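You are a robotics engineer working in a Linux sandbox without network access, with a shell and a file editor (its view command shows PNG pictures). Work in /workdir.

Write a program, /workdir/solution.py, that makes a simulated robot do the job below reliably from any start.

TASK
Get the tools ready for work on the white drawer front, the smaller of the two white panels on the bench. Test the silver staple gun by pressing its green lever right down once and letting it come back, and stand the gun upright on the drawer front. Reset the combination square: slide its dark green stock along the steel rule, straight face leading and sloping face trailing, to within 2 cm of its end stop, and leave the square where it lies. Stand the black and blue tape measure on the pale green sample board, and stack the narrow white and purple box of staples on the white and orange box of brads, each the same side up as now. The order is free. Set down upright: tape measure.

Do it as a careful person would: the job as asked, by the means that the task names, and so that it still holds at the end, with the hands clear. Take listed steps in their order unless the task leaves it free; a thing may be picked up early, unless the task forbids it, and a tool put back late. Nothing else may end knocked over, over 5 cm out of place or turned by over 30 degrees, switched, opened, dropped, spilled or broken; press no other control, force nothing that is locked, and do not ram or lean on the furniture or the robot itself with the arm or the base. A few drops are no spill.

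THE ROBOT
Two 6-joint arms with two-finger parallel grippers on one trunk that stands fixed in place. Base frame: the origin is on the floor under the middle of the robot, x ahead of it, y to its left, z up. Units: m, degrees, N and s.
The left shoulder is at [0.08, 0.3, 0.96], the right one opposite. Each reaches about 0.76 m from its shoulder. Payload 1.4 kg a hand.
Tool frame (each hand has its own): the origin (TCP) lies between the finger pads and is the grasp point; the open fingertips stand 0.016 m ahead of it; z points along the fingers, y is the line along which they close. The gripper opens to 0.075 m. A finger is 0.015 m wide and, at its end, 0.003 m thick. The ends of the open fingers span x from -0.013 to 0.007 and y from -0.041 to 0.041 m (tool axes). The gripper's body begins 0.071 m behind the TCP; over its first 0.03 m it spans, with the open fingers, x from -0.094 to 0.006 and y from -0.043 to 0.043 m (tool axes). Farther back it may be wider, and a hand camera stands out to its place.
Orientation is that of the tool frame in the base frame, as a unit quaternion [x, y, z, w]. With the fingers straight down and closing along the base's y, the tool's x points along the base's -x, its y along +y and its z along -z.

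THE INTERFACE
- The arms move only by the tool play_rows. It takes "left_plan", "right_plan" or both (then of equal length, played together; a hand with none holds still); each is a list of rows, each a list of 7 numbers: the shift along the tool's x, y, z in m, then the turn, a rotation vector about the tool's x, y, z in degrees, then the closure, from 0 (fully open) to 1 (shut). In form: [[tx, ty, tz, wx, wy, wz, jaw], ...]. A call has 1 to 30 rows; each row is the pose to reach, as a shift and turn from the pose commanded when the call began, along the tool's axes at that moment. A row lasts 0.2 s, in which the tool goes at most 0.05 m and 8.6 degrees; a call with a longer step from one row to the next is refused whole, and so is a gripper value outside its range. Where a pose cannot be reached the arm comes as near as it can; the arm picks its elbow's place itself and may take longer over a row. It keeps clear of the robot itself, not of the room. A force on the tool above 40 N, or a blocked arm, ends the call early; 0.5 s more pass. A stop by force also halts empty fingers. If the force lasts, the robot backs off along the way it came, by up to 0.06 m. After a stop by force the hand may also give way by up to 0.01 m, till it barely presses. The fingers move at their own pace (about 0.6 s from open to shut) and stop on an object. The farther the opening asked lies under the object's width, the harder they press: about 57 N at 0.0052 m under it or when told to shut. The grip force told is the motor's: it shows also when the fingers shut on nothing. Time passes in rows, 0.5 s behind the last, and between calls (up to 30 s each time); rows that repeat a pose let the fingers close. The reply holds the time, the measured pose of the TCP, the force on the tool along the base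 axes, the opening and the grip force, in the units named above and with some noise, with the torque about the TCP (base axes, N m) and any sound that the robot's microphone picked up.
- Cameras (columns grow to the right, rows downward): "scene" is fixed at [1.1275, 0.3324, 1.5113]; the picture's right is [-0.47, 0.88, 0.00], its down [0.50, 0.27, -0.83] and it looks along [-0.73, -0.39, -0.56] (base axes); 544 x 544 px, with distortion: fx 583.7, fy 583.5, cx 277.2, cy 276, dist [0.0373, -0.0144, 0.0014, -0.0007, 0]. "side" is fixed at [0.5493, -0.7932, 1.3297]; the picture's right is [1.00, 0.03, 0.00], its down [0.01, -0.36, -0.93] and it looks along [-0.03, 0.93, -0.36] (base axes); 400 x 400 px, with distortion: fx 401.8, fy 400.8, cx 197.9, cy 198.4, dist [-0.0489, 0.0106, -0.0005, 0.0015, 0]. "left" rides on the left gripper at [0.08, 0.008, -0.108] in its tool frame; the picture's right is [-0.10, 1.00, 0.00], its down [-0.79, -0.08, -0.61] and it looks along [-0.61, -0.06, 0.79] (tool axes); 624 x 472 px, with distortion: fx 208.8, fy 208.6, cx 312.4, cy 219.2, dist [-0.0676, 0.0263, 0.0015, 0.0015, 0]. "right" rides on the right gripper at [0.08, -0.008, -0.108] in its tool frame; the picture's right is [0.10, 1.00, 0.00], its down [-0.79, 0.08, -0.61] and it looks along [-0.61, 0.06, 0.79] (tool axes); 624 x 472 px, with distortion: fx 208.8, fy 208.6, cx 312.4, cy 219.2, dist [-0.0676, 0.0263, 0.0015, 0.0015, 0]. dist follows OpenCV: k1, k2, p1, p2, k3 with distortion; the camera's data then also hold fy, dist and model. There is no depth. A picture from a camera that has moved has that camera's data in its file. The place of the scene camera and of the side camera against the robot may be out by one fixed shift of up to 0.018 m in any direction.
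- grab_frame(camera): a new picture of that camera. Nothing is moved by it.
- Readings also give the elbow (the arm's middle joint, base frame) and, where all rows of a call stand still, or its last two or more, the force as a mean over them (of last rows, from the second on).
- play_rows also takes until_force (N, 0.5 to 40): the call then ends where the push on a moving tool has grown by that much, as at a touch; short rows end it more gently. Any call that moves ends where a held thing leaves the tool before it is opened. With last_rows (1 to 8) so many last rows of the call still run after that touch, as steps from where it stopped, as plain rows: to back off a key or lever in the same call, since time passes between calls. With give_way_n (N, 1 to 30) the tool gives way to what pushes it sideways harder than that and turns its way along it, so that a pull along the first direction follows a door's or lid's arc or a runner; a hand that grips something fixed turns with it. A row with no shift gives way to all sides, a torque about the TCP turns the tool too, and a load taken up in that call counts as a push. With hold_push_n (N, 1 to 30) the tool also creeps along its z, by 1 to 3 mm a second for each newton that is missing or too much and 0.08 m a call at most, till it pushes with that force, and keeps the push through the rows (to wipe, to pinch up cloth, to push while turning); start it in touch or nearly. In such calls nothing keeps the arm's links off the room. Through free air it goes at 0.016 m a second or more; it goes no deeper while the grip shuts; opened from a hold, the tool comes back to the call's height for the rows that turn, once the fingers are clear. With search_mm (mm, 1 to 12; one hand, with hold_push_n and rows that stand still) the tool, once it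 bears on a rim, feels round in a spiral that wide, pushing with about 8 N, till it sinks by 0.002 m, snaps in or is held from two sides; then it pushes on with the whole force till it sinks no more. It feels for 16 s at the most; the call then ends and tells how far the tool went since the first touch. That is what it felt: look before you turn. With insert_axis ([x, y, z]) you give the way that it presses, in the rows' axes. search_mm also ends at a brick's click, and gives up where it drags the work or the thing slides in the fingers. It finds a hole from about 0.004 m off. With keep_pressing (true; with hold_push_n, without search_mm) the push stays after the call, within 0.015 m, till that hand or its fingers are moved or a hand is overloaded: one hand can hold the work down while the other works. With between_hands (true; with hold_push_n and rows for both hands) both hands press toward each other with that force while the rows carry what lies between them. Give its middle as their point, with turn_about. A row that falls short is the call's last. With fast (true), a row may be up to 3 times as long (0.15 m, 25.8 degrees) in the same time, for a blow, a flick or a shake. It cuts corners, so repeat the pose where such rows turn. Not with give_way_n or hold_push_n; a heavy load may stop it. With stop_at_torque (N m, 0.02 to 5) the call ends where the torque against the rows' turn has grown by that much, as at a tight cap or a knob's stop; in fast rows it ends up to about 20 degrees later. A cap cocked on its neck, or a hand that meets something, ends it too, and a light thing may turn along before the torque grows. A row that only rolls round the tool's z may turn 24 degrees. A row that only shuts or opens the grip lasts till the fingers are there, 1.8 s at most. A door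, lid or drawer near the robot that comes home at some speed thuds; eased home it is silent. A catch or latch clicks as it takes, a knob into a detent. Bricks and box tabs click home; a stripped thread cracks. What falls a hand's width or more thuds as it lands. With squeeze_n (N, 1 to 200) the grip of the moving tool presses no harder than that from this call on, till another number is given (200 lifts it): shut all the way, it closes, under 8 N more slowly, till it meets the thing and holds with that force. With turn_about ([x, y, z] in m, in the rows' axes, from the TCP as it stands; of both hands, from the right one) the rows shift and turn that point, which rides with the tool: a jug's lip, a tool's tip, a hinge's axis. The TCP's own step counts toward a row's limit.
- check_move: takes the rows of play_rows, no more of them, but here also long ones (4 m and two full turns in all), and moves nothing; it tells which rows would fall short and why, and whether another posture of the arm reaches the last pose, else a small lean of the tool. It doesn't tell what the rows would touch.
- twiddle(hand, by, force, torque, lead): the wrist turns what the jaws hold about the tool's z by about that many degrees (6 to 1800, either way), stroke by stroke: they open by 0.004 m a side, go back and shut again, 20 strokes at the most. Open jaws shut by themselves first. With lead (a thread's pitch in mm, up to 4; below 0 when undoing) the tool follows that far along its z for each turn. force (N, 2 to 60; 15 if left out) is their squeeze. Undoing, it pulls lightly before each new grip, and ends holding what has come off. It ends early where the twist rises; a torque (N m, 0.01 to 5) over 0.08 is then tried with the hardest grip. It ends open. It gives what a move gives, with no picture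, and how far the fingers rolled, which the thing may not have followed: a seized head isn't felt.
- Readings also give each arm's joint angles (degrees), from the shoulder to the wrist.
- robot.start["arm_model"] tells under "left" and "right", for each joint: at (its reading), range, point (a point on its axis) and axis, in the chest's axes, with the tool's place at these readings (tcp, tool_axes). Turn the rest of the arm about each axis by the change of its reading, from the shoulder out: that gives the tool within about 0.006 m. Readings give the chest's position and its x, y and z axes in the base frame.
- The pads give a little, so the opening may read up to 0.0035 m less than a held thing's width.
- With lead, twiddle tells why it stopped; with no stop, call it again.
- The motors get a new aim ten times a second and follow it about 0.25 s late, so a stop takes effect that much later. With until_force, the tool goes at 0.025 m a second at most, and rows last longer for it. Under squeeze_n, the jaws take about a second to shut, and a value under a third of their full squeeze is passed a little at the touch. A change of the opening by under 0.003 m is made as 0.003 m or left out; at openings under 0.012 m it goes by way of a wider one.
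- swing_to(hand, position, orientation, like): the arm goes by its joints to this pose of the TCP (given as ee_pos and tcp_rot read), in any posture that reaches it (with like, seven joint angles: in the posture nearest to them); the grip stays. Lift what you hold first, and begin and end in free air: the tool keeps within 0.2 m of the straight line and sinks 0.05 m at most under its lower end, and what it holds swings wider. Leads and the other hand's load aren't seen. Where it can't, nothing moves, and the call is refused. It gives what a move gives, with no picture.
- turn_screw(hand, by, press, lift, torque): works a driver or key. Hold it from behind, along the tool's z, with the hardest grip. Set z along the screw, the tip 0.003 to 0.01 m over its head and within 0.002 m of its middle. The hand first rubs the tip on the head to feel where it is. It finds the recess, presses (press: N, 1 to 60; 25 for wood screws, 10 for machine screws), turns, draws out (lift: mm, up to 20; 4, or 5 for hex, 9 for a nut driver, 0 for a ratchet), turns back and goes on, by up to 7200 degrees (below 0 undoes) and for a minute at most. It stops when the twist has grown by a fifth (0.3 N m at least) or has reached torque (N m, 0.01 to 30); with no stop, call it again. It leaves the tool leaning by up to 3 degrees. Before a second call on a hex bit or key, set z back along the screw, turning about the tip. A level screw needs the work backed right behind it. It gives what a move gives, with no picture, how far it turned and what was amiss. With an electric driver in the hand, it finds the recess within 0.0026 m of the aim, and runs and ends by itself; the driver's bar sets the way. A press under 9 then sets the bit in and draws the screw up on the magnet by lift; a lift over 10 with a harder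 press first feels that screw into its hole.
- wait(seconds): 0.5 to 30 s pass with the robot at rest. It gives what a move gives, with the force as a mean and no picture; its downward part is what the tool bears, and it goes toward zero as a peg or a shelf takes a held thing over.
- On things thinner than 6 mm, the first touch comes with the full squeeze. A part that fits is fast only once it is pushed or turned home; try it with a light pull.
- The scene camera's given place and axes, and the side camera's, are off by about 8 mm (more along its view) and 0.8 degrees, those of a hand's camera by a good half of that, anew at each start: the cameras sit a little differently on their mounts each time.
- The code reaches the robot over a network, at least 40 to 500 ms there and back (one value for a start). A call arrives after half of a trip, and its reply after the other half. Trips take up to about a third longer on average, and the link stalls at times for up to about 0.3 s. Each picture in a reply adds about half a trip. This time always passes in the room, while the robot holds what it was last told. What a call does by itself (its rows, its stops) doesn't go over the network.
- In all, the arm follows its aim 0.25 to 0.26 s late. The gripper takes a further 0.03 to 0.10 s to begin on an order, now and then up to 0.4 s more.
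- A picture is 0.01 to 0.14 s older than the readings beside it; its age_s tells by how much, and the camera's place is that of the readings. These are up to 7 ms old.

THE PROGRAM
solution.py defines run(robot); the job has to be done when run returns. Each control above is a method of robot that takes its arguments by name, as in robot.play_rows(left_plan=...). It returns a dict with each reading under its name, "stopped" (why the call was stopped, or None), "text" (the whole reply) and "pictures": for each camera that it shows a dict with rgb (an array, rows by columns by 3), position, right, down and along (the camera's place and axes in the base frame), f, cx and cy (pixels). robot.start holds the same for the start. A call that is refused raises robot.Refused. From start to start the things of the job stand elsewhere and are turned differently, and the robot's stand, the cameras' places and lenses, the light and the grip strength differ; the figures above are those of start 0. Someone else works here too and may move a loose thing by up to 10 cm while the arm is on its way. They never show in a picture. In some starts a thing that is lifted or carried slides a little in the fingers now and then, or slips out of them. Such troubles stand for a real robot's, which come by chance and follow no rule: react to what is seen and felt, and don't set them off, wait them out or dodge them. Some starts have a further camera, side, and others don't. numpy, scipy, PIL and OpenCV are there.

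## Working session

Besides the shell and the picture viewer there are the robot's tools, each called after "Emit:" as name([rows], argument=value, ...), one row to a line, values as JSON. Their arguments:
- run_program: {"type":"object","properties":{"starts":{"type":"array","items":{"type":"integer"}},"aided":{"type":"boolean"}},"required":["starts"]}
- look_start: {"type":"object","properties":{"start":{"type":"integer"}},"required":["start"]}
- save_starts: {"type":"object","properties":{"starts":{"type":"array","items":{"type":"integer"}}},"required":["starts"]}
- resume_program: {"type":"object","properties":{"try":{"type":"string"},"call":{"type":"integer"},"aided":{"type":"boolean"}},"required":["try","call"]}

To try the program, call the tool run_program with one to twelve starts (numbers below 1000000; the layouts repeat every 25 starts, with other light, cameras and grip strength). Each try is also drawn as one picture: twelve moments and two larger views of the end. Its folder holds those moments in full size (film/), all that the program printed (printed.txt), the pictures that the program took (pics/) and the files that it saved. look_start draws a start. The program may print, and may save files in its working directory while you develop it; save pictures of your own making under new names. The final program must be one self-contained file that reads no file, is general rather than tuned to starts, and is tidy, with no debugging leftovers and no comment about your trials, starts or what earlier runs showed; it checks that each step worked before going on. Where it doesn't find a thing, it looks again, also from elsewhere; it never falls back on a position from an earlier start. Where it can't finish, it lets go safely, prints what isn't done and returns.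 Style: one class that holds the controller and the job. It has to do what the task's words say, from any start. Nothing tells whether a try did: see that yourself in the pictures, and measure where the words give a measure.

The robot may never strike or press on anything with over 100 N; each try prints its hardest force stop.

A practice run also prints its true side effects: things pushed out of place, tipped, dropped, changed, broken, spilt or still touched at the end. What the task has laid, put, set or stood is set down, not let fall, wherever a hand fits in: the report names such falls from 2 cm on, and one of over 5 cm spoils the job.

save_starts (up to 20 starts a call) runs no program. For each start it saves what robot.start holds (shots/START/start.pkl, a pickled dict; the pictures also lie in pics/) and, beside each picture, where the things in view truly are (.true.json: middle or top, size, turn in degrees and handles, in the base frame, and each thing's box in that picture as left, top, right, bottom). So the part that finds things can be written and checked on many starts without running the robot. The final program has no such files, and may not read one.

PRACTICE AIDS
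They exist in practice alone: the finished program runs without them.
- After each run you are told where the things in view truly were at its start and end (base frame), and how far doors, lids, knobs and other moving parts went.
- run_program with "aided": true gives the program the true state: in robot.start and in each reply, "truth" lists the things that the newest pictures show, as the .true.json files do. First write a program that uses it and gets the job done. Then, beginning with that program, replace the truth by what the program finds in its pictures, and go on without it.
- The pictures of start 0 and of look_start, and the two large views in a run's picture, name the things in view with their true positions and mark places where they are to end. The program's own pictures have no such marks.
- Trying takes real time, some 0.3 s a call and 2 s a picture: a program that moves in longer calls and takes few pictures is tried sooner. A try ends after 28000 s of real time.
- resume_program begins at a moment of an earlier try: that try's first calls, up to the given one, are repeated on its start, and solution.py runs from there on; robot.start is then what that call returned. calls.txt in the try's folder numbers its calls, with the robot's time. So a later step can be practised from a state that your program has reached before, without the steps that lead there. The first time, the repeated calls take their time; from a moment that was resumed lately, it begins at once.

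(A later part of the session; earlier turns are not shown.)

Emit:
run_program(starts=[1,2,3,4,5,8,9,13,15,18,19,20], aided=true)

```text
start 1: the program ran to its end; ended at 222 s after 121 calls; force stops 0; side effects: none; picture: runs/016_start1/film.png
truly, at the start (base frame, m): staple gun lever middle [0.53, -0.175, 0.985], turned to -0.0 degrees (shut 0.0, open 18.0); staple gun middle [0.53, -0.15, 0.942], turned -90.0 degrees; drawer front middle [0.717, -0.038, 0.889], turned 88.0 degrees; tape measure middle [0.43, -0.09, 0.913], turned -90.0 degrees; painted sample board middle [0.53, -0.185, 0.886], turned -90.0 degrees; square stock middle [0.559, 0.091, 0.888], slid to 0.08 (shut 0.0, open 0.18); staple box middle [0.441, 0.035, 0.892], turned -71.0 degrees; brad box middle [0.43, -0.21, 0.895], turned -90.0 degrees; combination square middle [0.52, 0.08, 0.881], turned -90.0 degrees; lamp lead connector middle [0.675, -0.345, 0.884], turned -90.0 degrees; lamp lead middle [0.68, -0.405, 0.883]; lamp lead splice middle [0.68, -0.48, 0.883], turned -90.0 degrees
truly, at the end (base frame, m): staple gun lever middle [0.711, -0.114, 0.984], turned to -0.0 degrees (shut 0.0, open 18.0); staple gun middle [0.712, -0.089, 0.941], turned -92.0 degrees; drawer front middle [0.717, -0.038, 0.889], turned 88.0 degrees; tape measure middle [0.529, -0.183, 0.925], turned -106.0 degrees; painted sample board middle [0.53, -0.184, 0.886], turned -90.0 degrees; square stock middle [0.56, 0.163, 0.888], slid to 0.0099 (shut 0.0, open 0.18); staple box middle [0.429, -0.21, 0.922], turned -91.0 degrees; brad box middle [0.43, -0.21, 0.895], turned -90.0 degrees; combination square middle [0.521, 0.083, 0.881], turned -90.0 degrees; lamp lead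 connector middle [0.675, -0.345, 0.884], turned -90.0 degrees; impact driver direction switch middle [0.744, -0.386, 1.122], turned to -24.0 degrees (shut -24.0, open 24.0); lamp lead middle [0.68, -0.405, 0.883]
truly, parts that move: staple gun lever turns from 0 (shut) to 18 (open) degrees: -0 at the start, -0 to 18 on the way, -0 at the end; square stock slides from 0 (shut) to 180 (open) mm: 80 at the start, 9.9 to 80 on the way, 9.9 at the end; impact driver direction switch turns from -24 (shut) to 24 (open) degrees: -24 at the start, -24 to -24 on the way, -24 at the end; impact driver trigger slides from 0 (shut) to 8 (open) mm: -0 at the start, -0 to -0 on the way, -0 at the end; impact driver battery left release key turns from 0 (shut) to 8 (open) degrees: -0 at the start, -0 to -0 on the way, -0 at the end; impact driver chuck turns from 0 (shut) to 360 (open) degrees: 0 at the start, 0 to 0 on the way, 0 at the end; cordless drill battery right release key turns from 0 (shut) to 8 (open) degrees: -0 at the start, -0 to -0 on the way, -0 at the end
tape right 0.8 tilt -22.0 0.07 0.035 turn -15.0 
staples right 0.6 tilt -8.0 0.07 0.021 turn -19.0

start 2: the program ran to its end; ended at 272 s after 124 calls; force stops 0; side effects: none; picture: runs/016_start2/film.png
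truly, at the start (base frame, m): staple gun lever middle [0.53, -0.175, 0.985], turned to -0.0 degrees (shut 0.0, open 18.0); staple gun middle [0.53, -0.15, 0.942], turned -90.0 degrees; drawer front middle [0.7, 0.0, 0.889], turned -90.0 degrees; tape measure middle [0.43, -0.09, 0.913], turned -90.0 degrees; painted sample board middle [0.53, -0.185, 0.886], turned -90.0 degrees; square stock middle [0.559, 0.091, 0.888], slid to 0.08 (shut 0.0, open 0.18); staple box middle [0.448, 0.014, 0.892], turned 119.0 degrees; brad box middle [0.43, -0.21, 0.895], turned -90.0 degrees; combination square middle [0.52, 0.08, 0.881], turned -90.0 degrees; lamp lead connector middle [0.675, -0.345, 0.884], turned -90.0 degrees; lamp lead middle [0.68, -0.405, 0.883]; lamp lead splice middle [0.68, -0.48, 0.883], turned -90.0 degrees
truly, at the end (base frame, m): staple gun lever middle [0.7, -0.076, 0.984], turned to -0.0 degrees (shut 0.0, open 18.0); staple gun middle [0.7, -0.051, 0.941], turned -91.0 degrees; drawer front middle [0.7, 0.0, 0.889], turned -90.0 degrees; tape measure middle [0.528, -0.183, 0.925], turned -106.0 degrees; painted sample board middle [0.53, -0.183, 0.886], turned -90.0 degrees; square stock middle [0.559, 0.161, 0.888], slid to 0.0114 (shut 0.0, open 0.18); staple box middle [0.429, -0.214, 0.922], turned 87.0 degrees; brad box middle [0.43, -0.212, 0.895], turned -92.0 degrees; combination square middle [0.52, 0.082, 0.881], turned -90.0 degrees; lamp lead connector middle [0.675, -0.345, 0.884], turned -90.0 degrees; impact driver direction switch middle [0.744, -0.386, 1.122], turned to -24.0 degrees (shut -24.0, open 24.0); lamp lead middle [0.68, -0.405, 0.883]
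truly, parts that move: staple gun lever turns from 0 (shut) to 18 (open) degrees: -0 at the start, -0 to 18 on the way, -0 at the end; square stock slides from 0 (shut) to 180 (open) mm: 80 at the start, 11.4 to 80.1 on the way, 11.4 at the end; impact driver direction switch turns from -24 (shut) to 24 (open) degrees: -24 at the start, -24 to -24 on the way, -24 at the end; impact driver trigger slides from 0 (shut) to 8 (open) mm: -0 at the start, -0 to -0 on the way, -0 at the end; impact driver battery left release key turns from 0 (shut) to 8 (open) degrees: -0 at the start, -0 to -0 on the way, -0 at the end; fourth hinge screw slides from 0 (shut) to 12 (open) mm: 12 at the start, 12 to 12 on the way, 12 at the end; third hinge screw slides from 0 (shut) to 12 (open) mm: 0 at the start, 0 to 0 on the way, 0 at the end; cordless drill battery right release key turns from 0 (shut) to 8 (open) degrees: -0 at the start, -0 to -0 on the way, -0 at the end
tape right 0.8 tilt -22.0 0.07 0.035 turn -12.0 
staples right 1.1 tilt 15.0 0.07 0.021 turn -31.0

start 3: the program ran to its end; ended at 210 s after 115 calls; force stops 0; side effects: none; picture: runs/016_start3/film.png
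truly, at the start (base frame, m): staple gun lever middle [0.58, -0.225, 0.985], turned to -0.0 degrees (shut 0.0, open 18.0); staple gun middle [0.58, -0.2, 0.942], turned -90.0 degrees; drawer front middle [0.75, -0.05, 0.889], turned -90.0 degrees; tape measure middle [0.485, -0.096, 0.913], turned 92.0 degrees; painted sample board middle [0.58, -0.235, 0.886], turned -90.0 degrees; square stock middle [0.609, 0.041, 0.888], slid to 0.08 (shut 0.0, open 0.18); staple box middle [0.497, 0.0, 0.892], turned 14.0 degrees; brad box middle [0.48, -0.26, 0.895], turned -90.0 degrees; combination square middle [0.57, 0.03, 0.881], turned -90.0 degrees; lamp lead connector middle [0.725, -0.395, 0.884], turned -90.0 degrees; lamp lead middle [0.73, -0.455, 0.883]; lamp lead splice middle [0.73, -0.53, 0.883], turned -90.0 degrees; lamp lead middle [0.73, -0.605, 0.883]
truly, at the end (base frame, m): staple gun lever middle [0.742, -0.126, 0.984], turned to -0.0 degrees (shut 0.0, open 18.0); staple gun middle [0.742, -0.101, 0.941], turned -90.0 degrees; drawer front middle [0.75, -0.05, 0.889], turned -90.0 degrees; tape measure middle [0.575, -0.233, 0.925], turned 77.0 degrees; painted sample board middle [0.58, -0.235, 0.886], turned -90.0 degrees; square stock middle [0.609, 0.074, 0.888], slid to 0.047 (shut 0.0, open 0.18); staple box middle [0.481, -0.26, 0.922], turned 77.0 degrees; brad box middle [0.48, -0.26, 0.895], turned -90.0 degrees; combination square middle [0.57, 0.031, 0.881], turned -90.0 degrees
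truly, parts that move: staple gun lever turns from 0 (shut) to 18 (open) degrees: -0 at the start, -0 to 15.4 on the way, -0 at the end; square stock slides from 0 (shut) to 180 (open) mm: 80 at the start, 47 to 80 on the way, 47 at the end; impact driver direction switch turns from -24 (shut) to 24 (open) degrees: -24 at the start, -24 to -24 on the way, -24 at the end; impact driver trigger slides from 0 (shut) to 8 (open) mm: -0 at the start, -0 to -0 on the way, -0 at the end; impact driver battery left release key turns from 0 (shut) to 8 (open) degrees: -0 at the start, -0 to -0 on the way, -0 at the end; fourth hinge screw slides from 0 (shut) to 12 (open) mm: 12 at the start, 12 to 12 on the way, 12 at the end; third hinge screw slides from 0 (shut) to 12 (open) mm: 0 at the start, 0 to 0 on the way, 0 at the end; hinge adjusting screw slides from 0 (shut) to 4 (open) mm: 0 at the start, 0 to 0 on the way, 0 at the end
tape right 1.2 tilt 30.0 0.07 0.037 turn -17.0 
staples right 2.0 tilt 22.0 0.07 0.019 turn 61.0

start 4: the program crashed; ended at 99 s after 51 calls; force stops 0; side effects: bag tape measure tipped; bag tape measure on the floor; picture: runs/016_start4/film.png
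truly, at the start (base frame, m): staple gun lever middle [0.58, -0.225, 0.985], turned to -0.0 degrees (shut 0.0, open 18.0); staple gun middle [0.58, -0.2, 0.942], turned -90.0 degrees; drawer front middle [0.75, -0.05, 0.889], turned -90.0 degrees; tape measure middle [0.48, -0.14, 0.913], turned -90.0 degrees; painted sample board middle [0.58, -0.235, 0.886], turned -90.0 degrees; square stock middle [0.609, 0.041, 0.888], slid to 0.08 (shut 0.0, open 0.18); staple box middle [0.506, 0.1, 0.892], turned -52.0 degrees; brad box middle [0.48, -0.26, 0.895], turned -90.0 degrees; combination square middle [0.57, 0.03, 0.881], turned -90.0 degrees; lamp lead connector middle [0.725, -0.395, 0.884], turned -90.0 degrees; lamp lead middle [0.73, -0.455, 0.883]; lamp lead splice middle [0.73, -0.53, 0.883], turned -90.0 degrees
truly, at the end (base frame, m): staple gun lever middle [0.744, -0.125, 0.984], turned to -0.0 degrees (shut 0.0, open 18.0); staple gun middle [0.744, -0.1, 0.941], turned -90.0 degrees; drawer front middle [0.75, -0.05, 0.889], turned -90.0 degrees; tape measure middle [0.396, -0.209, 0.034], turned 5.0 degrees; painted sample board middle [0.58, -0.234, 0.886], turned -90.0 degrees; square stock middle [0.609, 0.041, 0.888], slid to 0.08 (shut 0.0, open 0.18); staple box middle [0.506, 0.1, 0.892], turned -52.0 degrees; brad box middle [0.48, -0.26, 0.895], turned -90.0 degrees; combination square middle [0.57, 0.03, 0.881], turned -90.0 degrees
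truly, parts that move: staple gun lever turns from 0 (shut) to 18 (open) degrees: -0 at the start, -0 to 16.4 on the way, -0 at the end; square stock slides from 0 (shut) to 180 (open) mm: 80 at the start, 80 to 80 on the way, 80 at the end; impact driver trigger slides from 0 (shut) to 8 (open) mm: -0 at the start, -0 to -0 on the way, -0 at the end; impact driver battery left release key turns from 0 (shut) to 8 (open) degrees: -0 at the start, -0 to -0 on the way, -0 at the end; impact driver direction switch turns from -24 (shut) to 24 (open) degrees: -24 at the start, -24 to -24 on the way, -24 at the end; fourth hinge screw slides from 0 (shut) to 12 (open) mm: 12 at the start, 12 to 12 on the way, 12 at the end; third hinge screw slides from 0 (shut) to 12 (open) mm: 0 at the start, 0 to 0 on the way, 0 at the end
Traceback (most recent call last):
  File "solution.py", line 738, in run
    Aided(robot).run()
    ~~~~~~~~~~~~~~~~^^
  File "solution.py", line 721, in run
    getattr(self, step)()
    ~~~~~~~~~~~~~~~~~~~^^
  File "solution.py", line 610, in stand_tape
    self.move_thing("tape", "board", spots, 10 * np.hypot(spots[:, 0, 3], 2 * spots[:, 1, 3]))
    ~~~~~~~~~~~~~~~^^^^^^^^^^^^^^^^^^^^^^^^^^^^^^^^^^^^^^^^^^^^^^^^^^^^^^^^^^^^^^^^^^^^^^^^^^^
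  File "solution.py", line 492, in move_thing
    relay = self.plan_transfer(name, *self.relay_places(name, places[0]))
  File "solution.py", line 441, in plan_transfer
    lift = shift((max(places[0, 2, 3] - start[2, 3], 0) + 0.015) * Z)
                      ~~~~~~^^^^^^^^^
IndexError: index 0 is out of bounds for axis 0 with size 0

start 5: the program ran to its end; ended at 231 s after 129 calls; force stops 0; side effects: stapler tipped; combi square was pushed out of place; picture: runs/016_start5/film.png
truly, at the start (base frame, m): staple gun lever middle [0.53, -0.125, 0.985], turned to -0.0 degrees (shut 0.0, open 18.0); staple gun middle [0.53, -0.1, 0.942], turned -90.0 degrees; drawer front middle [0.718, 0.06, 0.889], turned 93.0 degrees; tape measure middle [0.419, -0.055, 0.913], turned 82.0 degrees; painted sample board middle [0.53, -0.135, 0.886], turned -90.0 degrees; square stock middle [0.559, 0.141, 0.888], slid to 0.08 (shut 0.0, open 0.18); staple box middle [0.451, 0.101, 0.892], turned 172.0 degrees; brad box middle [0.43, -0.16, 0.895], turned -90.0 degrees; combination square middle [0.52, 0.13, 0.881], turned -90.0 degrees; lamp lead connector middle [0.675, -0.295, 0.884], turned -90.0 degrees; lamp lead middle [0.68, -0.355, 0.883]; lamp lead splice middle [0.68, -0.43, 0.883], turned -90.0 degrees; cross-head screwdriver middle [0.52, -0.695, 0.895], turned -90.0 degrees; lamp lead middle [0.68, -0.505, 0.883]
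truly, at the end (base frame, m): staple gun lever middle [0.646, -0.119, 0.906], turned to -0.0 degrees (shut 0.0, open 18.0); staple gun middle [0.6, -0.099, 0.906], turned -84.0 degrees; drawer front middle [0.719, 0.06, 0.889], turned 93.0 degrees; tape measure middle [0.519, -0.149, 0.925], turned 52.0 degrees; painted sample board middle [0.53, -0.134, 0.886], turned -90.0 degrees; square stock middle [0.561, 0.227, 0.888], slid to 0.0799 (shut 0.0, open 0.18); staple box middle [0.428, -0.166, 0.922], turned 133.0 degrees; brad box middle [0.431, -0.162, 0.895], turned -92.0 degrees; combination square middle [0.522, 0.218, 0.881], turned -92.0 degrees; lamp lead connector middle [0.675, -0.295, 0.884], turned -90.0 degrees; lamp lead middle [0.68, -0.355, 0.883]; impact driver direction switch middle [0.744, -0.336, 1.122], turned to -24.0 degrees (shut -24.0, open 24.0); lamp lead splice middle [0.68, -0.43, 0.883], turned -90.0 degrees
truly, parts that move: staple gun lever turns from 0 (shut) to 18 (open) degrees: -0 at the start, -0 to 18 on the way, -0 at the end; square stock slides from 0 (shut) to 180 (open) mm: 80 at the start, 79.9 to 80 on the way, 79.9 at the end; impact driver direction switch turns from -24 (shut) to 24 (open) degrees: -24 at the start, -24 to -24 on the way, -24 at the end; impact driver trigger slides from 0 (shut) to 8 (open) mm: -0 at the start, -0 to -0 on the way, -0 at the end; impact driver battery left release key turns from 0 (shut) to 8 (open) degrees: -0 at the start, -0 to -0 on the way, -0 at the end; third hinge screw slides from 0 (shut) to 12 (open) mm: 0 at the start, 0 to 0 on the way, 0 at the end; cordless drill battery right release key turns from 0 (shut) to 8 (open) degrees: -0 at the start, -0 to -0 on the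 way, -0 at the end
FAILED stand_gun the fingers didn't close on the gun
tape right 1.8 tilt 15.0 0.07 0.045 turn -52.0 
staples left 4.1 tilt -45.0 0.057 0.019 turn -39.0

start 8: the program ran to its end; ended at 326 s after 169 calls; force stops 0; side effects: combi square was pushed out of place; picture: runs/016_start8/film.png
truly, at the start (base frame, m): staple gun lever middle [0.53, -0.175, 0.985], turned to -0.0 degrees (shut 0.0, open 18.0); staple gun middle [0.53, -0.15, 0.942], turned -90.0 degrees; drawer front middle [0.7, 0.0, 0.889], turned -90.0 degrees; tape measure middle [0.443, -0.004, 0.913], turned 127.0 degrees; painted sample board middle [0.53, -0.185, 0.886], turned -90.0 degrees; square stock middle [0.559, 0.091, 0.888], slid to 0.08 (shut 0.0, open 0.18); staple box middle [0.454, 0.109, 0.892], turned -132.0 degrees; brad box middle [0.42, -0.218, 0.895], turned 88.0 degrees; combination square middle [0.52, 0.08, 0.881], turned -90.0 degrees; lamp lead connector middle [0.675, -0.345, 0.884], turned -90.0 degrees; lamp lead middle [0.68, -0.405, 0.883]; lamp lead splice middle [0.68, -0.48, 0.883], turned -90.0 degrees
truly, at the end (base frame, m): staple gun lever middle [0.533, -0.204, 0.985], turned to -0.0 degrees (shut 0.0, open 18.0); staple gun middle [0.533, -0.179, 0.942], turned -91.0 degrees; drawer front middle [0.7, 0.0, 0.889], turned -90.0 degrees; tape measure middle [0.417, -0.085, 0.913], turned 90.0 degrees; painted sample board middle [0.532, -0.187, 0.886], turned -91.0 degrees; square stock middle [0.563, 0.173, 0.888], slid to 0.0799 (shut 0.0, open 0.18); staple box middle [0.43, 0.004, 0.892], turned -95.0 degrees; brad box middle [0.42, -0.218, 0.895], turned 88.0 degrees; combination square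 middle [0.523, 0.164, 0.881], turned -93.0 degrees; lamp lead connector middle [0.675, -0.345, 0.884], turned -90.0 degrees; lamp lead middle [0.68, -0.405, 0.883]; impact driver direction switch middle [0.744, -0.386, 1.122], turned to -24.0 degrees (shut -24.0, open 24.0)
truly, parts that move: staple gun lever turns from 0 (shut) to 18 (open) degrees: -0 at the start, -0 to 18 on the way, -0 at the end; square stock slides from 0 (shut) to 180 (open) mm: 80 at the start, 79.9 to 80 on the way, 79.9 at the end; impact driver direction switch turns from -24 (shut) to 24 (open) degrees: -24 at the start, -24 to -24 on the way, -24 at the end; impact driver trigger slides from 0 (shut) to 8 (open) mm: -0 at the start, -0 to -0 on the way, -0 at the end; impact driver battery left release key turns from 0 (shut) to 8 (open) degrees: -0 at the start, -0 to -0 on the way, -0 at the end; third hinge screw slides from 0 (shut) to 12 (open) mm: 0 at the start, 0 to 0 on the way, 0 at the end; cordless drill battery right release key turns from 0 (shut) to 8 (open) degrees: -0 at the start, -0 to -0 on the way, -0 at the end
FAILED stand_gun the fingers didn't close on the gun
tape left 3.3 tilt -30.0 0.07 0.035 turn -37.0 [ 0.42   -0.0858]
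FAILED stand_tape there is no way to move the tape
staples left 6.1 tilt 8.0 0.07 0.021 turn 42.0 [0.435  0.0495]
staples right 2.6 tilt -22.0 0.07 0.019 turn -3.0 
FAILED stack_boxes stopped in row 13 (right hand): the held thing left the tool; the commanded pose is now the measured one

start 9: the program ran to its end; ended at 299 s after 147 calls; force stops 0; side effects: none; picture: runs/016_start9/film.png
truly, at the start (base frame, m): staple gun lever middle [0.53, -0.125, 0.985], turned to -0.0 degrees (shut 0.0, open 18.0); staple gun middle [0.53, -0.1, 0.942], turned -90.0 degrees; drawer front middle [0.716, -0.018, 0.889], turned 92.0 degrees; tape measure middle [0.415, -0.06, 0.913], turned 89.0 degrees; painted sample board middle [0.53, -0.135, 0.886], turned -90.0 degrees; square stock middle [0.559, 0.141, 0.888], slid to 0.08 (shut 0.0, open 0.18); staple box middle [0.483, 0.123, 0.892], turned 86.0 degrees; brad box middle [0.43, -0.16, 0.895], turned -90.0 degrees; combination square middle [0.52, 0.13, 0.881], turned -90.0 degrees; lamp lead connector middle [0.675, -0.295, 0.884], turned -90.0 degrees; lamp lead middle [0.68, -0.355, 0.883]; lamp lead splice middle [0.68, -0.43, 0.883], turned -90.0 degrees; cross-head screwdriver middle [0.52, -0.695, 0.895], turned -90.0 degrees; lamp lead middle [0.68, -0.505, 0.883]
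truly, at the end (base frame, m): staple gun lever middle [0.714, -0.092, 0.984], turned to -0.0 degrees (shut 0.0, open 18.0); staple gun middle [0.713, -0.067, 0.941], turned -88.0 degrees; drawer front middle [0.716, -0.018, 0.889], turned 92.0 degrees; tape measure middle [0.527, -0.136, 0.925], turned 76.0 degrees; painted sample board middle [0.53, -0.134, 0.886], turned -90.0 degrees; square stock middle [0.56, 0.207, 0.888], slid to 0.014 (shut 0.0, open 0.18); staple box middle [0.431, -0.16, 0.922], turned 89.0 degrees; brad box middle [0.431, -0.162, 0.895], turned -92.0 degrees; combination square middle [0.519, 0.132, 0.881], turned -91.0 degrees; lamp lead connector middle [0.675, -0.295, 0.884], turned -90.0 degrees; impact driver direction switch middle [0.744, -0.336, 1.122], turned to -24.0 degrees (shut -24.0, open 24.0); lamp lead middle [0.68, -0.355, 0.883]; lamp lead splice middle [0.68, -0.43, 0.883], turned -90.0 degrees
truly, parts that move: staple gun lever turns from 0 (shut) to 18 (open) degrees: -0 at the start, -0 to 18 on the way, -0 at the end; square stock slides from 0 (shut) to 180 (open) mm: 80 at the start, 14 to 80 on the way, 14 at the end; impact driver direction switch turns from -24 (shut) to 24 (open) degrees: -24 at the start, -24 to -24 on the way, -24 at the end; impact driver trigger slides from 0 (shut) to 8 (open) mm: -0 at the start, -0 to -0 on the way, -0 at the end; impact driver battery left release key turns from 0 (shut) to 8 (open) degrees: -0 at the start, -0 to -0 on the way, -0 at the end; impact driver chuck turns from 0 (shut) to 360 (open) degrees: 0 at the start, 0 to 0 on the way, 0 at the end; third hinge screw slides from 0 (shut) to 12 (open) mm: 0 at the start, 0 to 0 on the way, 0 at the end; cordless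 drill battery right release key turns from 0 (shut) to 8 (open) degrees: -0 at the start, -0 to -0 on the way, -0 at the end
tape right 0.9 tilt 22.0 0.07 0.035 turn -14.0 
staples left 11.2 tilt 15.0 0.07 0.025 turn -56.0 [0.431  0.0194]
staples right 1.3 tilt 15.0 0.07 0.02 turn 57.0

start 13: the program ran to its end; ended at 227 s after 119 calls; force stops 0; side effects: none; picture: runs/016_start13/film.png
truly, at the start (base frame, m): staple gun lever middle [0.53, -0.225, 0.985], turned to -0.0 degrees (shut 0.0, open 18.0); staple gun middle [0.53, -0.2, 0.942], turned -90.0 degrees; drawer front middle [0.714, -0.078, 0.889], turned 90.0 degrees; tape measure middle [0.43, -0.14, 0.913], turned -90.0 degrees; painted sample board middle [0.53, -0.235, 0.886], turned -90.0 degrees; square stock middle [0.559, 0.041, 0.888], slid to 0.08 (shut 0.0, open 0.18); staple box middle [0.451, 0.011, 0.892], turned -174.0 degrees; brad box middle [0.43, -0.26, 0.895], turned -90.0 degrees; combination square middle [0.52, 0.03, 0.881], turned -90.0 degrees; lamp lead connector middle [0.675, -0.395, 0.884], turned -90.0 degrees; lamp lead middle [0.68, -0.455, 0.883]; lamp lead splice middle [0.68, -0.53, 0.883], turned -90.0 degrees
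truly, at the end (base frame, m): staple gun lever middle [0.71, -0.156, 0.984], turned to -0.0 degrees (shut 0.0, open 18.0); staple gun middle [0.711, -0.131, 0.941], turned -91.0 degrees; drawer front middle [0.714, -0.078, 0.889], turned 90.0 degrees; tape measure middle [0.53, -0.234, 0.925], turned -105.0 degrees; painted sample board middle [0.53, -0.234, 0.886], turned -90.0 degrees; square stock middle [0.559, 0.059, 0.888], slid to 0.062 (shut 0.0, open 0.18); staple box middle [0.429, -0.261, 0.922], turned 89.0 degrees; brad box middle [0.43, -0.26, 0.895], turned -90.0 degrees; combination square middle [0.52, 0.031, 0.881], turned -90.0 degrees; lamp lead connector middle [0.675, -0.395, 0.884], turned -90.0 degrees; impact driver direction switch middle [0.744, -0.436, 1.122], turned to -24.0 degrees (shut -24.0, open 24.0)
truly, parts that move: staple gun lever turns from 0 (shut) to 18 (open) degrees: -0 at the start, -0 to 18 on the way, -0 at the end; square stock slides from 0 (shut) to 180 (open) mm: 80 at the start, 62 to 80.1 on the way, 62 at the end; impact driver direction switch turns from -24 (shut) to 24 (open) degrees: -24 at the start, -24 to -24 on the way, -24 at the end; impact driver trigger slides from 0 (shut) to 8 (open) mm: -0 at the start, -0 to -0 on the way, -0 at the end; impact driver battery left release key turns from 0 (shut) to 8 (open) degrees: -0 at the start, -0 to -0 on the way, -0 at the end; impact driver chuck turns from 0 (shut) to 360 (open) degrees: 0 at the start, 0 to 0 on the way, 0 at the end; third hinge screw slides from 0 (shut) to 12 (open) mm: 0 at the start, 0 to 0 on the way, 0 at the end; second hinge screw slides from 0 (shut) to 12 (open) mm: 0 at the start, 0 to 0 on the way, 0 at the end
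tape right 0.6 tilt -15.0 0.07 0.037 turn -15.0 
staples right 1.6 tilt -15.0 0.07 0.02 turn -96.0

start 15: the program ran to its end; ended at 206 s after 118 calls; force stops 1, the hardest at 40 N; side effects: none; picture: runs/016_start15/film.png
truly, at the start (base frame, m): staple gun lever middle [0.53, -0.225, 0.985], turned to -0.0 degrees (shut 0.0, open 18.0); staple gun middle [0.53, -0.2, 0.942], turned -90.0 degrees; drawer front middle [0.695, -0.13, 0.889], turned 89.0 degrees; tape measure middle [0.43, -0.14, 0.913], turned -90.0 degrees; painted sample board middle [0.53, -0.235, 0.886], turned -90.0 degrees; square stock middle [0.559, 0.041, 0.888], slid to 0.08 (shut 0.0, open 0.18); staple box middle [0.446, 0.056, 0.892], turned 169.0 degrees; brad box middle [0.43, -0.26, 0.895], turned -90.0 degrees; combination square middle [0.52, 0.03, 0.881], turned -90.0 degrees; lamp lead connector middle [0.675, -0.395, 0.884], turned -90.0 degrees; lamp lead middle [0.68, -0.455, 0.883]; lamp lead splice middle [0.68, -0.53, 0.883], turned -90.0 degrees
truly, at the end (base frame, m): staple gun lever middle [0.693, -0.203, 0.984], turned to -0.0 degrees (shut 0.0, open 18.0); staple gun middle [0.694, -0.178, 0.941], turned -92.0 degrees; drawer front middle [0.695, -0.13, 0.889], turned 89.0 degrees; tape measure middle [0.528, -0.231, 0.925], turned -104.0 degrees; painted sample board middle [0.53, -0.234, 0.886], turned -90.0 degrees; square stock middle [0.56, 0.11, 0.888], slid to 0.0115 (shut 0.0, open 0.18); staple box middle [0.446, 0.056, 0.892], turned 169.0 degrees; brad box middle [0.43, -0.26, 0.895], turned -90.0 degrees; combination square middle [0.521, 0.031, 0.881], turned -90.0 degrees; lamp lead connector middle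 [0.675, -0.395, 0.884], turned -90.0 degrees; impact driver direction switch middle [0.744, -0.436, 1.122], turned to -24.0 degrees (shut -24.0, open 24.0)
truly, parts that move: staple gun lever turns from 0 (shut) to 18 (open) degrees: -0 at the start, -0 to 18 on the way, -0 at the end; square stock slides from 0 (shut) to 180 (open) mm: 80 at the start, 11.5 to 80 on the way, 11.5 at the end; impact driver direction switch turns from -24 (shut) to 24 (open) degrees: -24 at the start, -24 to -24 on the way, -24 at the end; impact driver battery left release key turns from 0 (shut) to 8 (open) degrees: -0 at the start, -0 to -0 on the way, -0 at the end; impact driver trigger slides from 0 (shut) to 8 (open) mm: -0 at the start, -0 to -0 on the way, -0 at the end; fourth hinge screw slides from 0 (shut) to 12 (open) mm: 12 at the start, 12 to 12 on the way, 12 at the end; third hinge screw slides from 0 (shut) to 12 (open) mm: 0 at the start, 0 to 0 on the way, 0 at the end; impact driver chuck turns from 0 (shut) to 360 (open) degrees: 0 at the start, 0 to 0 on the way, 0 at the end
tape right 0.6 tilt -15.0 0.07 0.037 turn -15.0 
staples right 2.2 tilt -22.0 0.07 0.019 turn -64.0 
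FAILED stack_boxes stopped in row 6 (right hand): the force on the tool passed its limit at 40 N (the readings are from after the stop); the commanded pose is now the measured one

start 18: the program ran to its end; ended at 221 s after 118 calls; force stops 0; side effects: none; picture: runs/016_start18/film.png
truly, at the start (base frame, m): staple gun lever middle [0.53, -0.175, 0.985], turned to -0.0 degrees (shut 0.0, open 18.0); staple gun middle [0.53, -0.15, 0.942], turned -90.0 degrees; drawer front middle [0.7, 0.0, 0.889], turned -90.0 degrees; tape measure middle [0.421, 0.045, 0.913], turned 81.0 degrees; painted sample board middle [0.53, -0.185, 0.886], turned -90.0 degrees; square stock middle [0.559, 0.091, 0.888], slid to 0.08 (shut 0.0, open 0.18); staple box middle [0.476, 0.076, 0.892], turned -91.0 degrees; brad box middle [0.43, -0.21, 0.895], turned -90.0 degrees; combination square middle [0.52, 0.08, 0.881], turned -90.0 degrees; lamp lead connector middle [0.675, -0.345, 0.884], turned -90.0 degrees; lamp lead middle [0.68, -0.405, 0.883]; lamp lead splice middle [0.68, -0.48, 0.883], turned -90.0 degrees
truly, at the end (base frame, m): staple gun lever middle [0.696, -0.078, 0.984], turned to -0.0 degrees (shut 0.0, open 18.0); staple gun middle [0.696, -0.053, 0.941], turned -90.0 degrees; drawer front middle [0.7, 0.0, 0.889], turned -90.0 degrees; tape measure middle [0.529, -0.18, 0.925], turned 60.0 degrees; painted sample board middle [0.53, -0.184, 0.886], turned -90.0 degrees; square stock middle [0.563, 0.116, 0.888], slid to 0.0561 (shut 0.0, open 0.18); staple box middle [0.426, -0.206, 0.922], turned -91.0 degrees; brad box middle [0.43, -0.21, 0.895], turned -90.0 degrees; combination square middle [0.525, 0.081, 0.881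], turned -89.0 degrees; lamp lead connector middle [0.675, -0.345, 0.884], turned -90.0 degrees; impact driver direction switch middle [0.744, -0.386, 1.122], turned to -24.0 degrees (shut -24.0, open 24.0); lamp lead middle [0.68, -0.405, 0.883]
truly, parts that move: staple gun lever turns from 0 (shut) to 18 (open) degrees: -0 at the start, -0 to 18 on the way, -0 at the end; square stock slides from 0 (shut) to 180 (open) mm: 80 at the start, 56 to 80 on the way, 56.1 at the end; impact driver direction switch turns from -24 (shut) to 24 (open) degrees: -24 at the start, -24 to -24 on the way, -24 at the end; impact driver trigger slides from 0 (shut) to 8 (open) mm: -0 at the start, -0 to -0 on the way, -0 at the end; impact driver battery left release key turns from 0 (shut) to 8 (open) degrees: -0 at the start, -0 to -0 on the way, -0 at the end; fourth hinge screw slides from 0 (shut) to 12 (open) mm: 12 at the start, 12 to 12 on the way, 12 at the end; third hinge screw slides from 0 (shut) to 12 (open) mm: 0 at the start, 0 to 0 on the way, 0 at the end; hinge adjusting screw slides from 0 (shut) to 4 (open) mm: 0 at the start, 0 to 0 on the way, 0 at the end
tape right 4.0 tilt 22.0 0.07 0.045 turn -21.0 
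staples right 8.3 tilt -22.0 0.07 0.023 turn -6.0

start 19: the program ran to its end; ended at 220 s after 122 calls; force stops 0; side effects: none; picture: runs/016_start19/film.png
truly, at the start (base frame, m): staple gun lever middle [0.58, -0.225, 0.985], turned to -0.0 degrees (shut 0.0, open 18.0); staple gun middle [0.58, -0.2, 0.942], turned -90.0 degrees; drawer front middle [0.75, -0.05, 0.889], turned -90.0 degrees; tape measure middle [0.478, -0.085, 0.913], turned -9.0 degrees; painted sample board middle [0.58, -0.235, 0.886], turned -90.0 degrees; square stock middle [0.609, 0.041, 0.888], slid to 0.08 (shut 0.0, open 0.18); staple box middle [0.504, 0.028, 0.892], turned 79.0 degrees; brad box middle [0.48, -0.26, 0.895], turned -90.0 degrees; combination square middle [0.57, 0.03, 0.881], turned -90.0 degrees; lamp lead connector middle [0.725, -0.395, 0.884], turned -90.0 degrees; lamp lead middle [0.73, -0.455, 0.883]; lamp lead splice middle [0.73, -0.53, 0.883], turned -90.0 degrees; lamp lead middle [0.73, -0.605, 0.883]
truly, at the end (base frame, m): staple gun lever middle [0.746, -0.126, 0.984], turned to -0.0 degrees (shut 0.0, open 18.0); staple gun middle [0.746, -0.101, 0.941], turned -91.0 degrees; drawer front middle [0.75, -0.05, 0.889], turned -90.0 degrees; tape measure middle [0.582, -0.235, 0.925], turned 4.0 degrees; painted sample board middle [0.58, -0.234, 0.886], turned -90.0 degrees; square stock middle [0.609, 0.053, 0.888], slid to 0.0682 (shut 0.0, open 0.18); staple box middle [0.48, -0.259, 0.922], turned 77.0 degrees; brad box middle [0.48, -0.26, 0.895], turned -90.0 degrees; combination square middle [0.57, 0.031, 0.881], turned -90.0 degrees
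truly, parts that move: staple gun lever turns from 0 (shut) to 18 (open) degrees: -0 at the start, -0 to 18 on the way, -0 at the end; square stock slides from 0 (shut) to 180 (open) mm: 80 at the start, 68 to 80 on the way, 68.2 at the end; impact driver direction switch turns from -24 (shut) to 24 (open) degrees: -24 at the start, -24 to -24 on the way, -24 at the end; impact driver trigger slides from 0 (shut) to 8 (open) mm: -0 at the start, -0 to -0 on the way, -0 at the end; impact driver battery left release key turns from 0 (shut) to 8 (open) degrees: -0 at the start, -0 to -0 on the way, -0 at the end; fourth hinge screw slides from 0 (shut) to 12 (open) mm: 12 at the start, 12 to 12 on the way, 12 at the end; third hinge screw slides from 0 (shut) to 12 (open) mm: 0 at the start, 0 to 0 on the way, 0 at the end; second hinge screw slides from 0 (shut) to 12 (open) mm: 0 at the start, 0 to 0 on the way, 0 at the end
tape right 0.7 tilt 22.0 0.07 0.035 turn 9.0 
staples right 2.2 tilt 30.0 0.07 0.022 turn -4.0

start 20: the program ran to its end; ended at 238 s after 125 calls; force stops 0; side effects: none; picture: runs/016_start20/film.png
truly, at the start (base frame, m): staple gun lever middle [0.58, -0.175, 0.985], turned to -0.0 degrees (shut 0.0, open 18.0); staple gun middle [0.58, -0.15, 0.942], turned -90.0 degrees; drawer front middle [0.75, 0.0, 0.889], turned -90.0 degrees; tape measure middle [0.486, -0.027, 0.913], turned -168.0 degrees; painted sample board middle [0.58, -0.185, 0.886], turned -90.0 degrees; square stock middle [0.609, 0.091, 0.888], slid to 0.08 (shut 0.0, open 0.18); staple box middle [0.489, 0.05, 0.892], turned 22.0 degrees; brad box middle [0.48, -0.21, 0.895], turned -90.0 degrees; combination square middle [0.57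, 0.08, 0.881], turned -90.0 degrees; lamp lead connector middle [0.725, -0.345, 0.884], turned -90.0 degrees; lamp lead middle [0.73, -0.405, 0.883]; lamp lead splice middle [0.73, -0.48, 0.883], turned -90.0 degrees; lamp lead middle [0.73, -0.555, 0.883]; cross-head screwdriver middle [0.57, -0.745, 0.895], turned -90.0 degrees; impact driver battery middle [0.83, -0.38, 0.905], turned 10.0 degrees
truly, at the end (base frame, m): staple gun lever middle [0.746, -0.077, 0.984], turned to -0.0 degrees (shut 0.0, open 18.0); staple gun middle [0.746, -0.052, 0.941], turned -90.0 degrees; drawer front middle [0.75, 0.0, 0.889], turned -90.0 degrees; tape measure middle [0.578, -0.183, 0.925], turned -165.0 degrees; painted sample board middle [0.58, -0.184, 0.886], turned -90.0 degrees; square stock middle [0.61, 0.156, 0.888], slid to 0.0151 (shut 0.0, open 0.18); staple box middle [0.481, -0.211, 0.922], turned 92.0 degrees; brad box middle [0.48, -0.21, 0.895], turned -90.0 degrees; combination square middle [0.57, 0.081, 0.881], turned -90.0 degrees
truly, parts that move: staple gun lever turns from 0 (shut) to 18 (open) degrees: -0 at the start, -0 to 17.4 on the way, -0 at the end; square stock slides from 0 (shut) to 180 (open) mm: 80 at the start, 15 to 80 on the way, 15.1 at the end; impact driver direction switch turns from -24 (shut) to 24 (open) degrees: -24 at the start, -24 to -24 on the way, -24 at the end; impact driver trigger slides from 0 (shut) to 8 (open) mm: -0 at the start, -0 to -0 on the way, -0 at the end; impact driver battery left release key turns from 0 (shut) to 8 (open) degrees: -0 at the start, -0 to -0 on the way, -0 at the end; third hinge screw slides from 0 (shut) to 12 (open) mm: 0 at the start, 0 to 0 on the way, 0 at the end; second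 hinge screw slides from 0 (shut) to 12 (open) mm: 0 at the start, 0 to 0 on the way, 0 at the end; cordless drill battery right release key turns from 0 (shut) to 8 (open) degrees: -0 at the start, -0 to -0 on the way, -0 at the end
tape right 1.7 tilt -30.0 0.07 0.045 turn 3.0 
staples right 2.4 tilt 30.0 0.07 0.018 turn 68.0
```

```bash
cd /workdir; for s in 1 2 3 5 8 9 13 15 18 19 20; do echo "== $s"; grep -h "JUMP\|TEXT\|FAILED" runs/016_start$s/notes.txt | grep -v "JUMP.*\(stand_gun staple gun\|stand_tape tape\|stack_boxes staple box\).*tilt [012] R.*XXX" | cut -c1-210; done; echo; grep -h "press\|pinch" runs/016_start{3,19,20}/notes.txt | cut -c1-30,75-200
```

```text
== 1
TEXT 61.6 [] heard: thud
== 2
TEXT 62.1 [] heard: thud
== 3
== 5
TEXT 53.1 [] heard: thud
JUMP 75.2 stand_gun staple gun [ 0.066 -0.001 -0.036] 2.0 tilt 90 R [0.5477, -0.0872, 0.9859] L [0.3193, 0.3019, 1.1038]
FAILED the fingers didn't close on the gun
JUMP 214.6 reset_square combination square [0.001 0.076 0.   ] -2.0 tilt 0 R [0.5233, -0.0043, 0.9103] L [0.5183, 0.2247, 0.9076]
== 8
TEXT 64.7 [] heard: thud
JUMP 88.1 stand_gun staple gun [0.017 0.    0.002] 0.0 tilt 19 R [0.5494, -0.137, 0.9856] L [0.3199, 0.3007, 1.1034]
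FAILED the fingers didn't close on the gun
JUMP 90.2 stand_gun staple gun [-0.017  0.001 -0.002] 0.0 tilt 0 R [0.5494, -0.1369, 0.9859] L [0.3199, 0.3007, 1.1034]
FAILED there is no way to move the tape
TEXT 244.5 ['stopped in row 13 (right hand): the held thing left the tool; the commanded pose is now the measured one'] 
FAILED stopped in row 13 (right hand): the held thing left the tool; the commanded pose is now the measured one
JUMP 304.2 reset_square combination square [0.003 0.017 0.   ] -1.0 tilt 0 R [0.5283, -0.0358, 0.9532] L [0.5195, 0.0978, 0.9106]
JUMP 308.3 reset_square combination square [0.    0.067 0.   ] -2.0 tilt 0 R [0.5295, -0.0362, 0.9532] L [0.519, 0.1677, 0.91]
JUMP 325.9 reset_square staple gun [-0.002 -0.02   0.   ] 2.0 tilt 0 R [0.3136, -0.3158, 1.086] L [0.3241, 0.3016, 1.1014]
== 9
TEXT 55.6 [] heard: thud
== 13
TEXT 50.6 [] heard: thud
== 15
TEXT 58.2 [] heard: thud
TEXT 139.1 ['stops so far: 1, the hardest at 40 N', 'stopped in row 6 (right hand): the force on the tool passed its limit at 40 N (the readings are from after the stop); the commanded pose is now the measured 
FAILED stopped in row 6 (right hand): the force on the tool passed its limit at 40 N (the readings are from after the stop); the commanded pose is now the measured one
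TEXT 142.3 ['stops so far: 1, the hardest at 40 N'] 
TEXT 144.5 ['stops so far: 1, the hardest at 40 N'] 
TEXT 146.1 ['stops so far: 1, the hardest at 40 N'] 
TEXT 147.5 ['stops so far: 1, the hardest at 40 N'] 
TEXT 149.9 ['stops so far: 1, the hardest at 40 N'] 
TEXT 154.2 ['stops so far: 1, the hardest at 40 N'] 
TEXT 158.2 ['stops so far: 1, the hardest at 40 N'] 
TEXT 160.0 ['stops so far: 1, the hardest at 40 N'] 
TEXT 163.2 ['stops so far: 1, the hardest at 40 N'] 
TEXT 166.4 ['stops so far: 1, the hardest at 40 N'] 
TEXT 169.5 ['stops so far: 1, the hardest at 40 N'] 
TEXT 173.6 ['stops so far: 1, the hardest at 40 N'] 
TEXT 175.7 ['stops so far: 1, the hardest at 40 N'] 
TEXT 177.4 ['stops so far: 1, the hardest at 40 N'] 
TEXT 180.6 ['stops so far: 1, the hardest at 40 N'] 
TEXT 183.7 ['stops so far: 1, the hardest at 40 N'] 
TEXT 185.2 ['stops so far: 1, the hardest at 40 N'] 
TEXT 186.8 ['stops so far: 1, the hardest at 40 N'] 
TEXT 191.3 ['stops so far: 1, the hardest at 40 N'] 
TEXT 193.0 ['stops so far: 1, the hardest at 40 N'] 
TEXT 195.0 ['stops so far: 1, the hardest at 40 N'] 
TEXT 196.9 ['stops so far: 1, the hardest at 40 N'] 
TEXT 198.9 ['stops so far: 1, the hardest at 40 N'] 
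TEXT 202.4 ['stops so far: 1, the hardest at 40 N'] 
TEXT 205.8 ['stops so far: 1, the hardest at 40 N'] 
== 18
TEXT 49.9 [] heard: thud
== 19
TEXT 58.7 [] heard: thud
== 20
TEXT 54.5 [] heard: thud

  pinch 16   err [ 2.9  0.4 -0[ 0.1 -0.   0.3 -0.8 -0.   0.7] Fz -0.9 w 0.0228 [0.579, -0.2, 0.942] -89.0 2 -0.0 
  press 23.5 drop 34.4 err [-50.6] defl [-1.5 -8.8 -3.9 -8.6  4.2  1.7] Fz 22.6 w 0.0228 [0.578, -0.199, 0.942] -89.0 3 13.9 
  press 25.0 drop 37.5 err [-50.5] defl [-1.8 -9.3 -4.4 -8.9  4.9  1.7] Fz 24.1 w 0.0228 [0.578, -0.198, 0.942] -89.0 3 15.4 
  pinch 16   err [4.4 0.3 2.1].   0.2 -0.5 -0.3  0.3  1.2] Fz 0.0 w 0.0227 [0.579, -0.2, 0.943] -87.0 4 -0.0 
  press 23.5 drop 36.2 err [-40.5] defl [-1.7 -7.9 -5.5 -7.4  4.7  0.6] Fz 22.3 w 0.0225 [0.578, -0.199, 0.943] -88.0 5 14.0 
  press 25.0 drop 39.5 err [-40.3] defl [-1.9 -8.4 -6.  -7.8  5.5  0.8] Fz 22.3 w 0.0225 [0.578, -0.198, 0.943] -88.0 5 15.4 
  press 26.0 drop 44.1 err [-40.4] defl [-2.2 -8.7 -6.  -8.2  6.   0.8] Fz 25.4 w 0.0225 [0.578, -0.198, 0.943] -88.0 5 16.4 
  press 27.0 drop 50.1 err [-40.4] defl [-2.4 -9.7 -5.6 -9.1  6.3  0.8] Fz 27.0 w 0.0225 [0.578, -0.197, 0.943] -88.0 5 18.0 heard: thud
  pinch 16   err [ 1.1  0.4 -1[ 0.   0.4 -0.4  0.1  0.1  0.4] Fz 0.2 w 0.0228 [0.579, -0.15, 0.942] -89.0 2 -0.0 
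  press 23.5 drop 34.8 err [-40.2] defl [-1.7 -8.1 -5.2 -7.9  4.1  1.2] Fz 22.2 w 0.0228 [0.578, -0.149, 0.942] -90.0 3 13.8 
  press 25.0 drop 38.0 err [-50.3] defl [-1.9 -8.6 -5.5 -8.4  4.8  1.3] Fz 22.7 w 0.0228 [0.578, -0.149, 0.942] -90.0 3 15.1 
  press 26.0 drop 43.0 err [-50.4] defl [-2.2 -8.7 -5.5 -8.9  5.3  1.3] Fz 22.2 w 0.0228 [0.578, -0.148, 0.942] -90.0 3 16.1 
  press 27.0 drop 47.5 err [-50.4] defl [-2.3 -9.1 -6.1 -9.   5.1  1.4] Fz 25.3 w 0.0228 [0.578, -0.148, 0.942] -90.0 3 17.4 heard: thud
```

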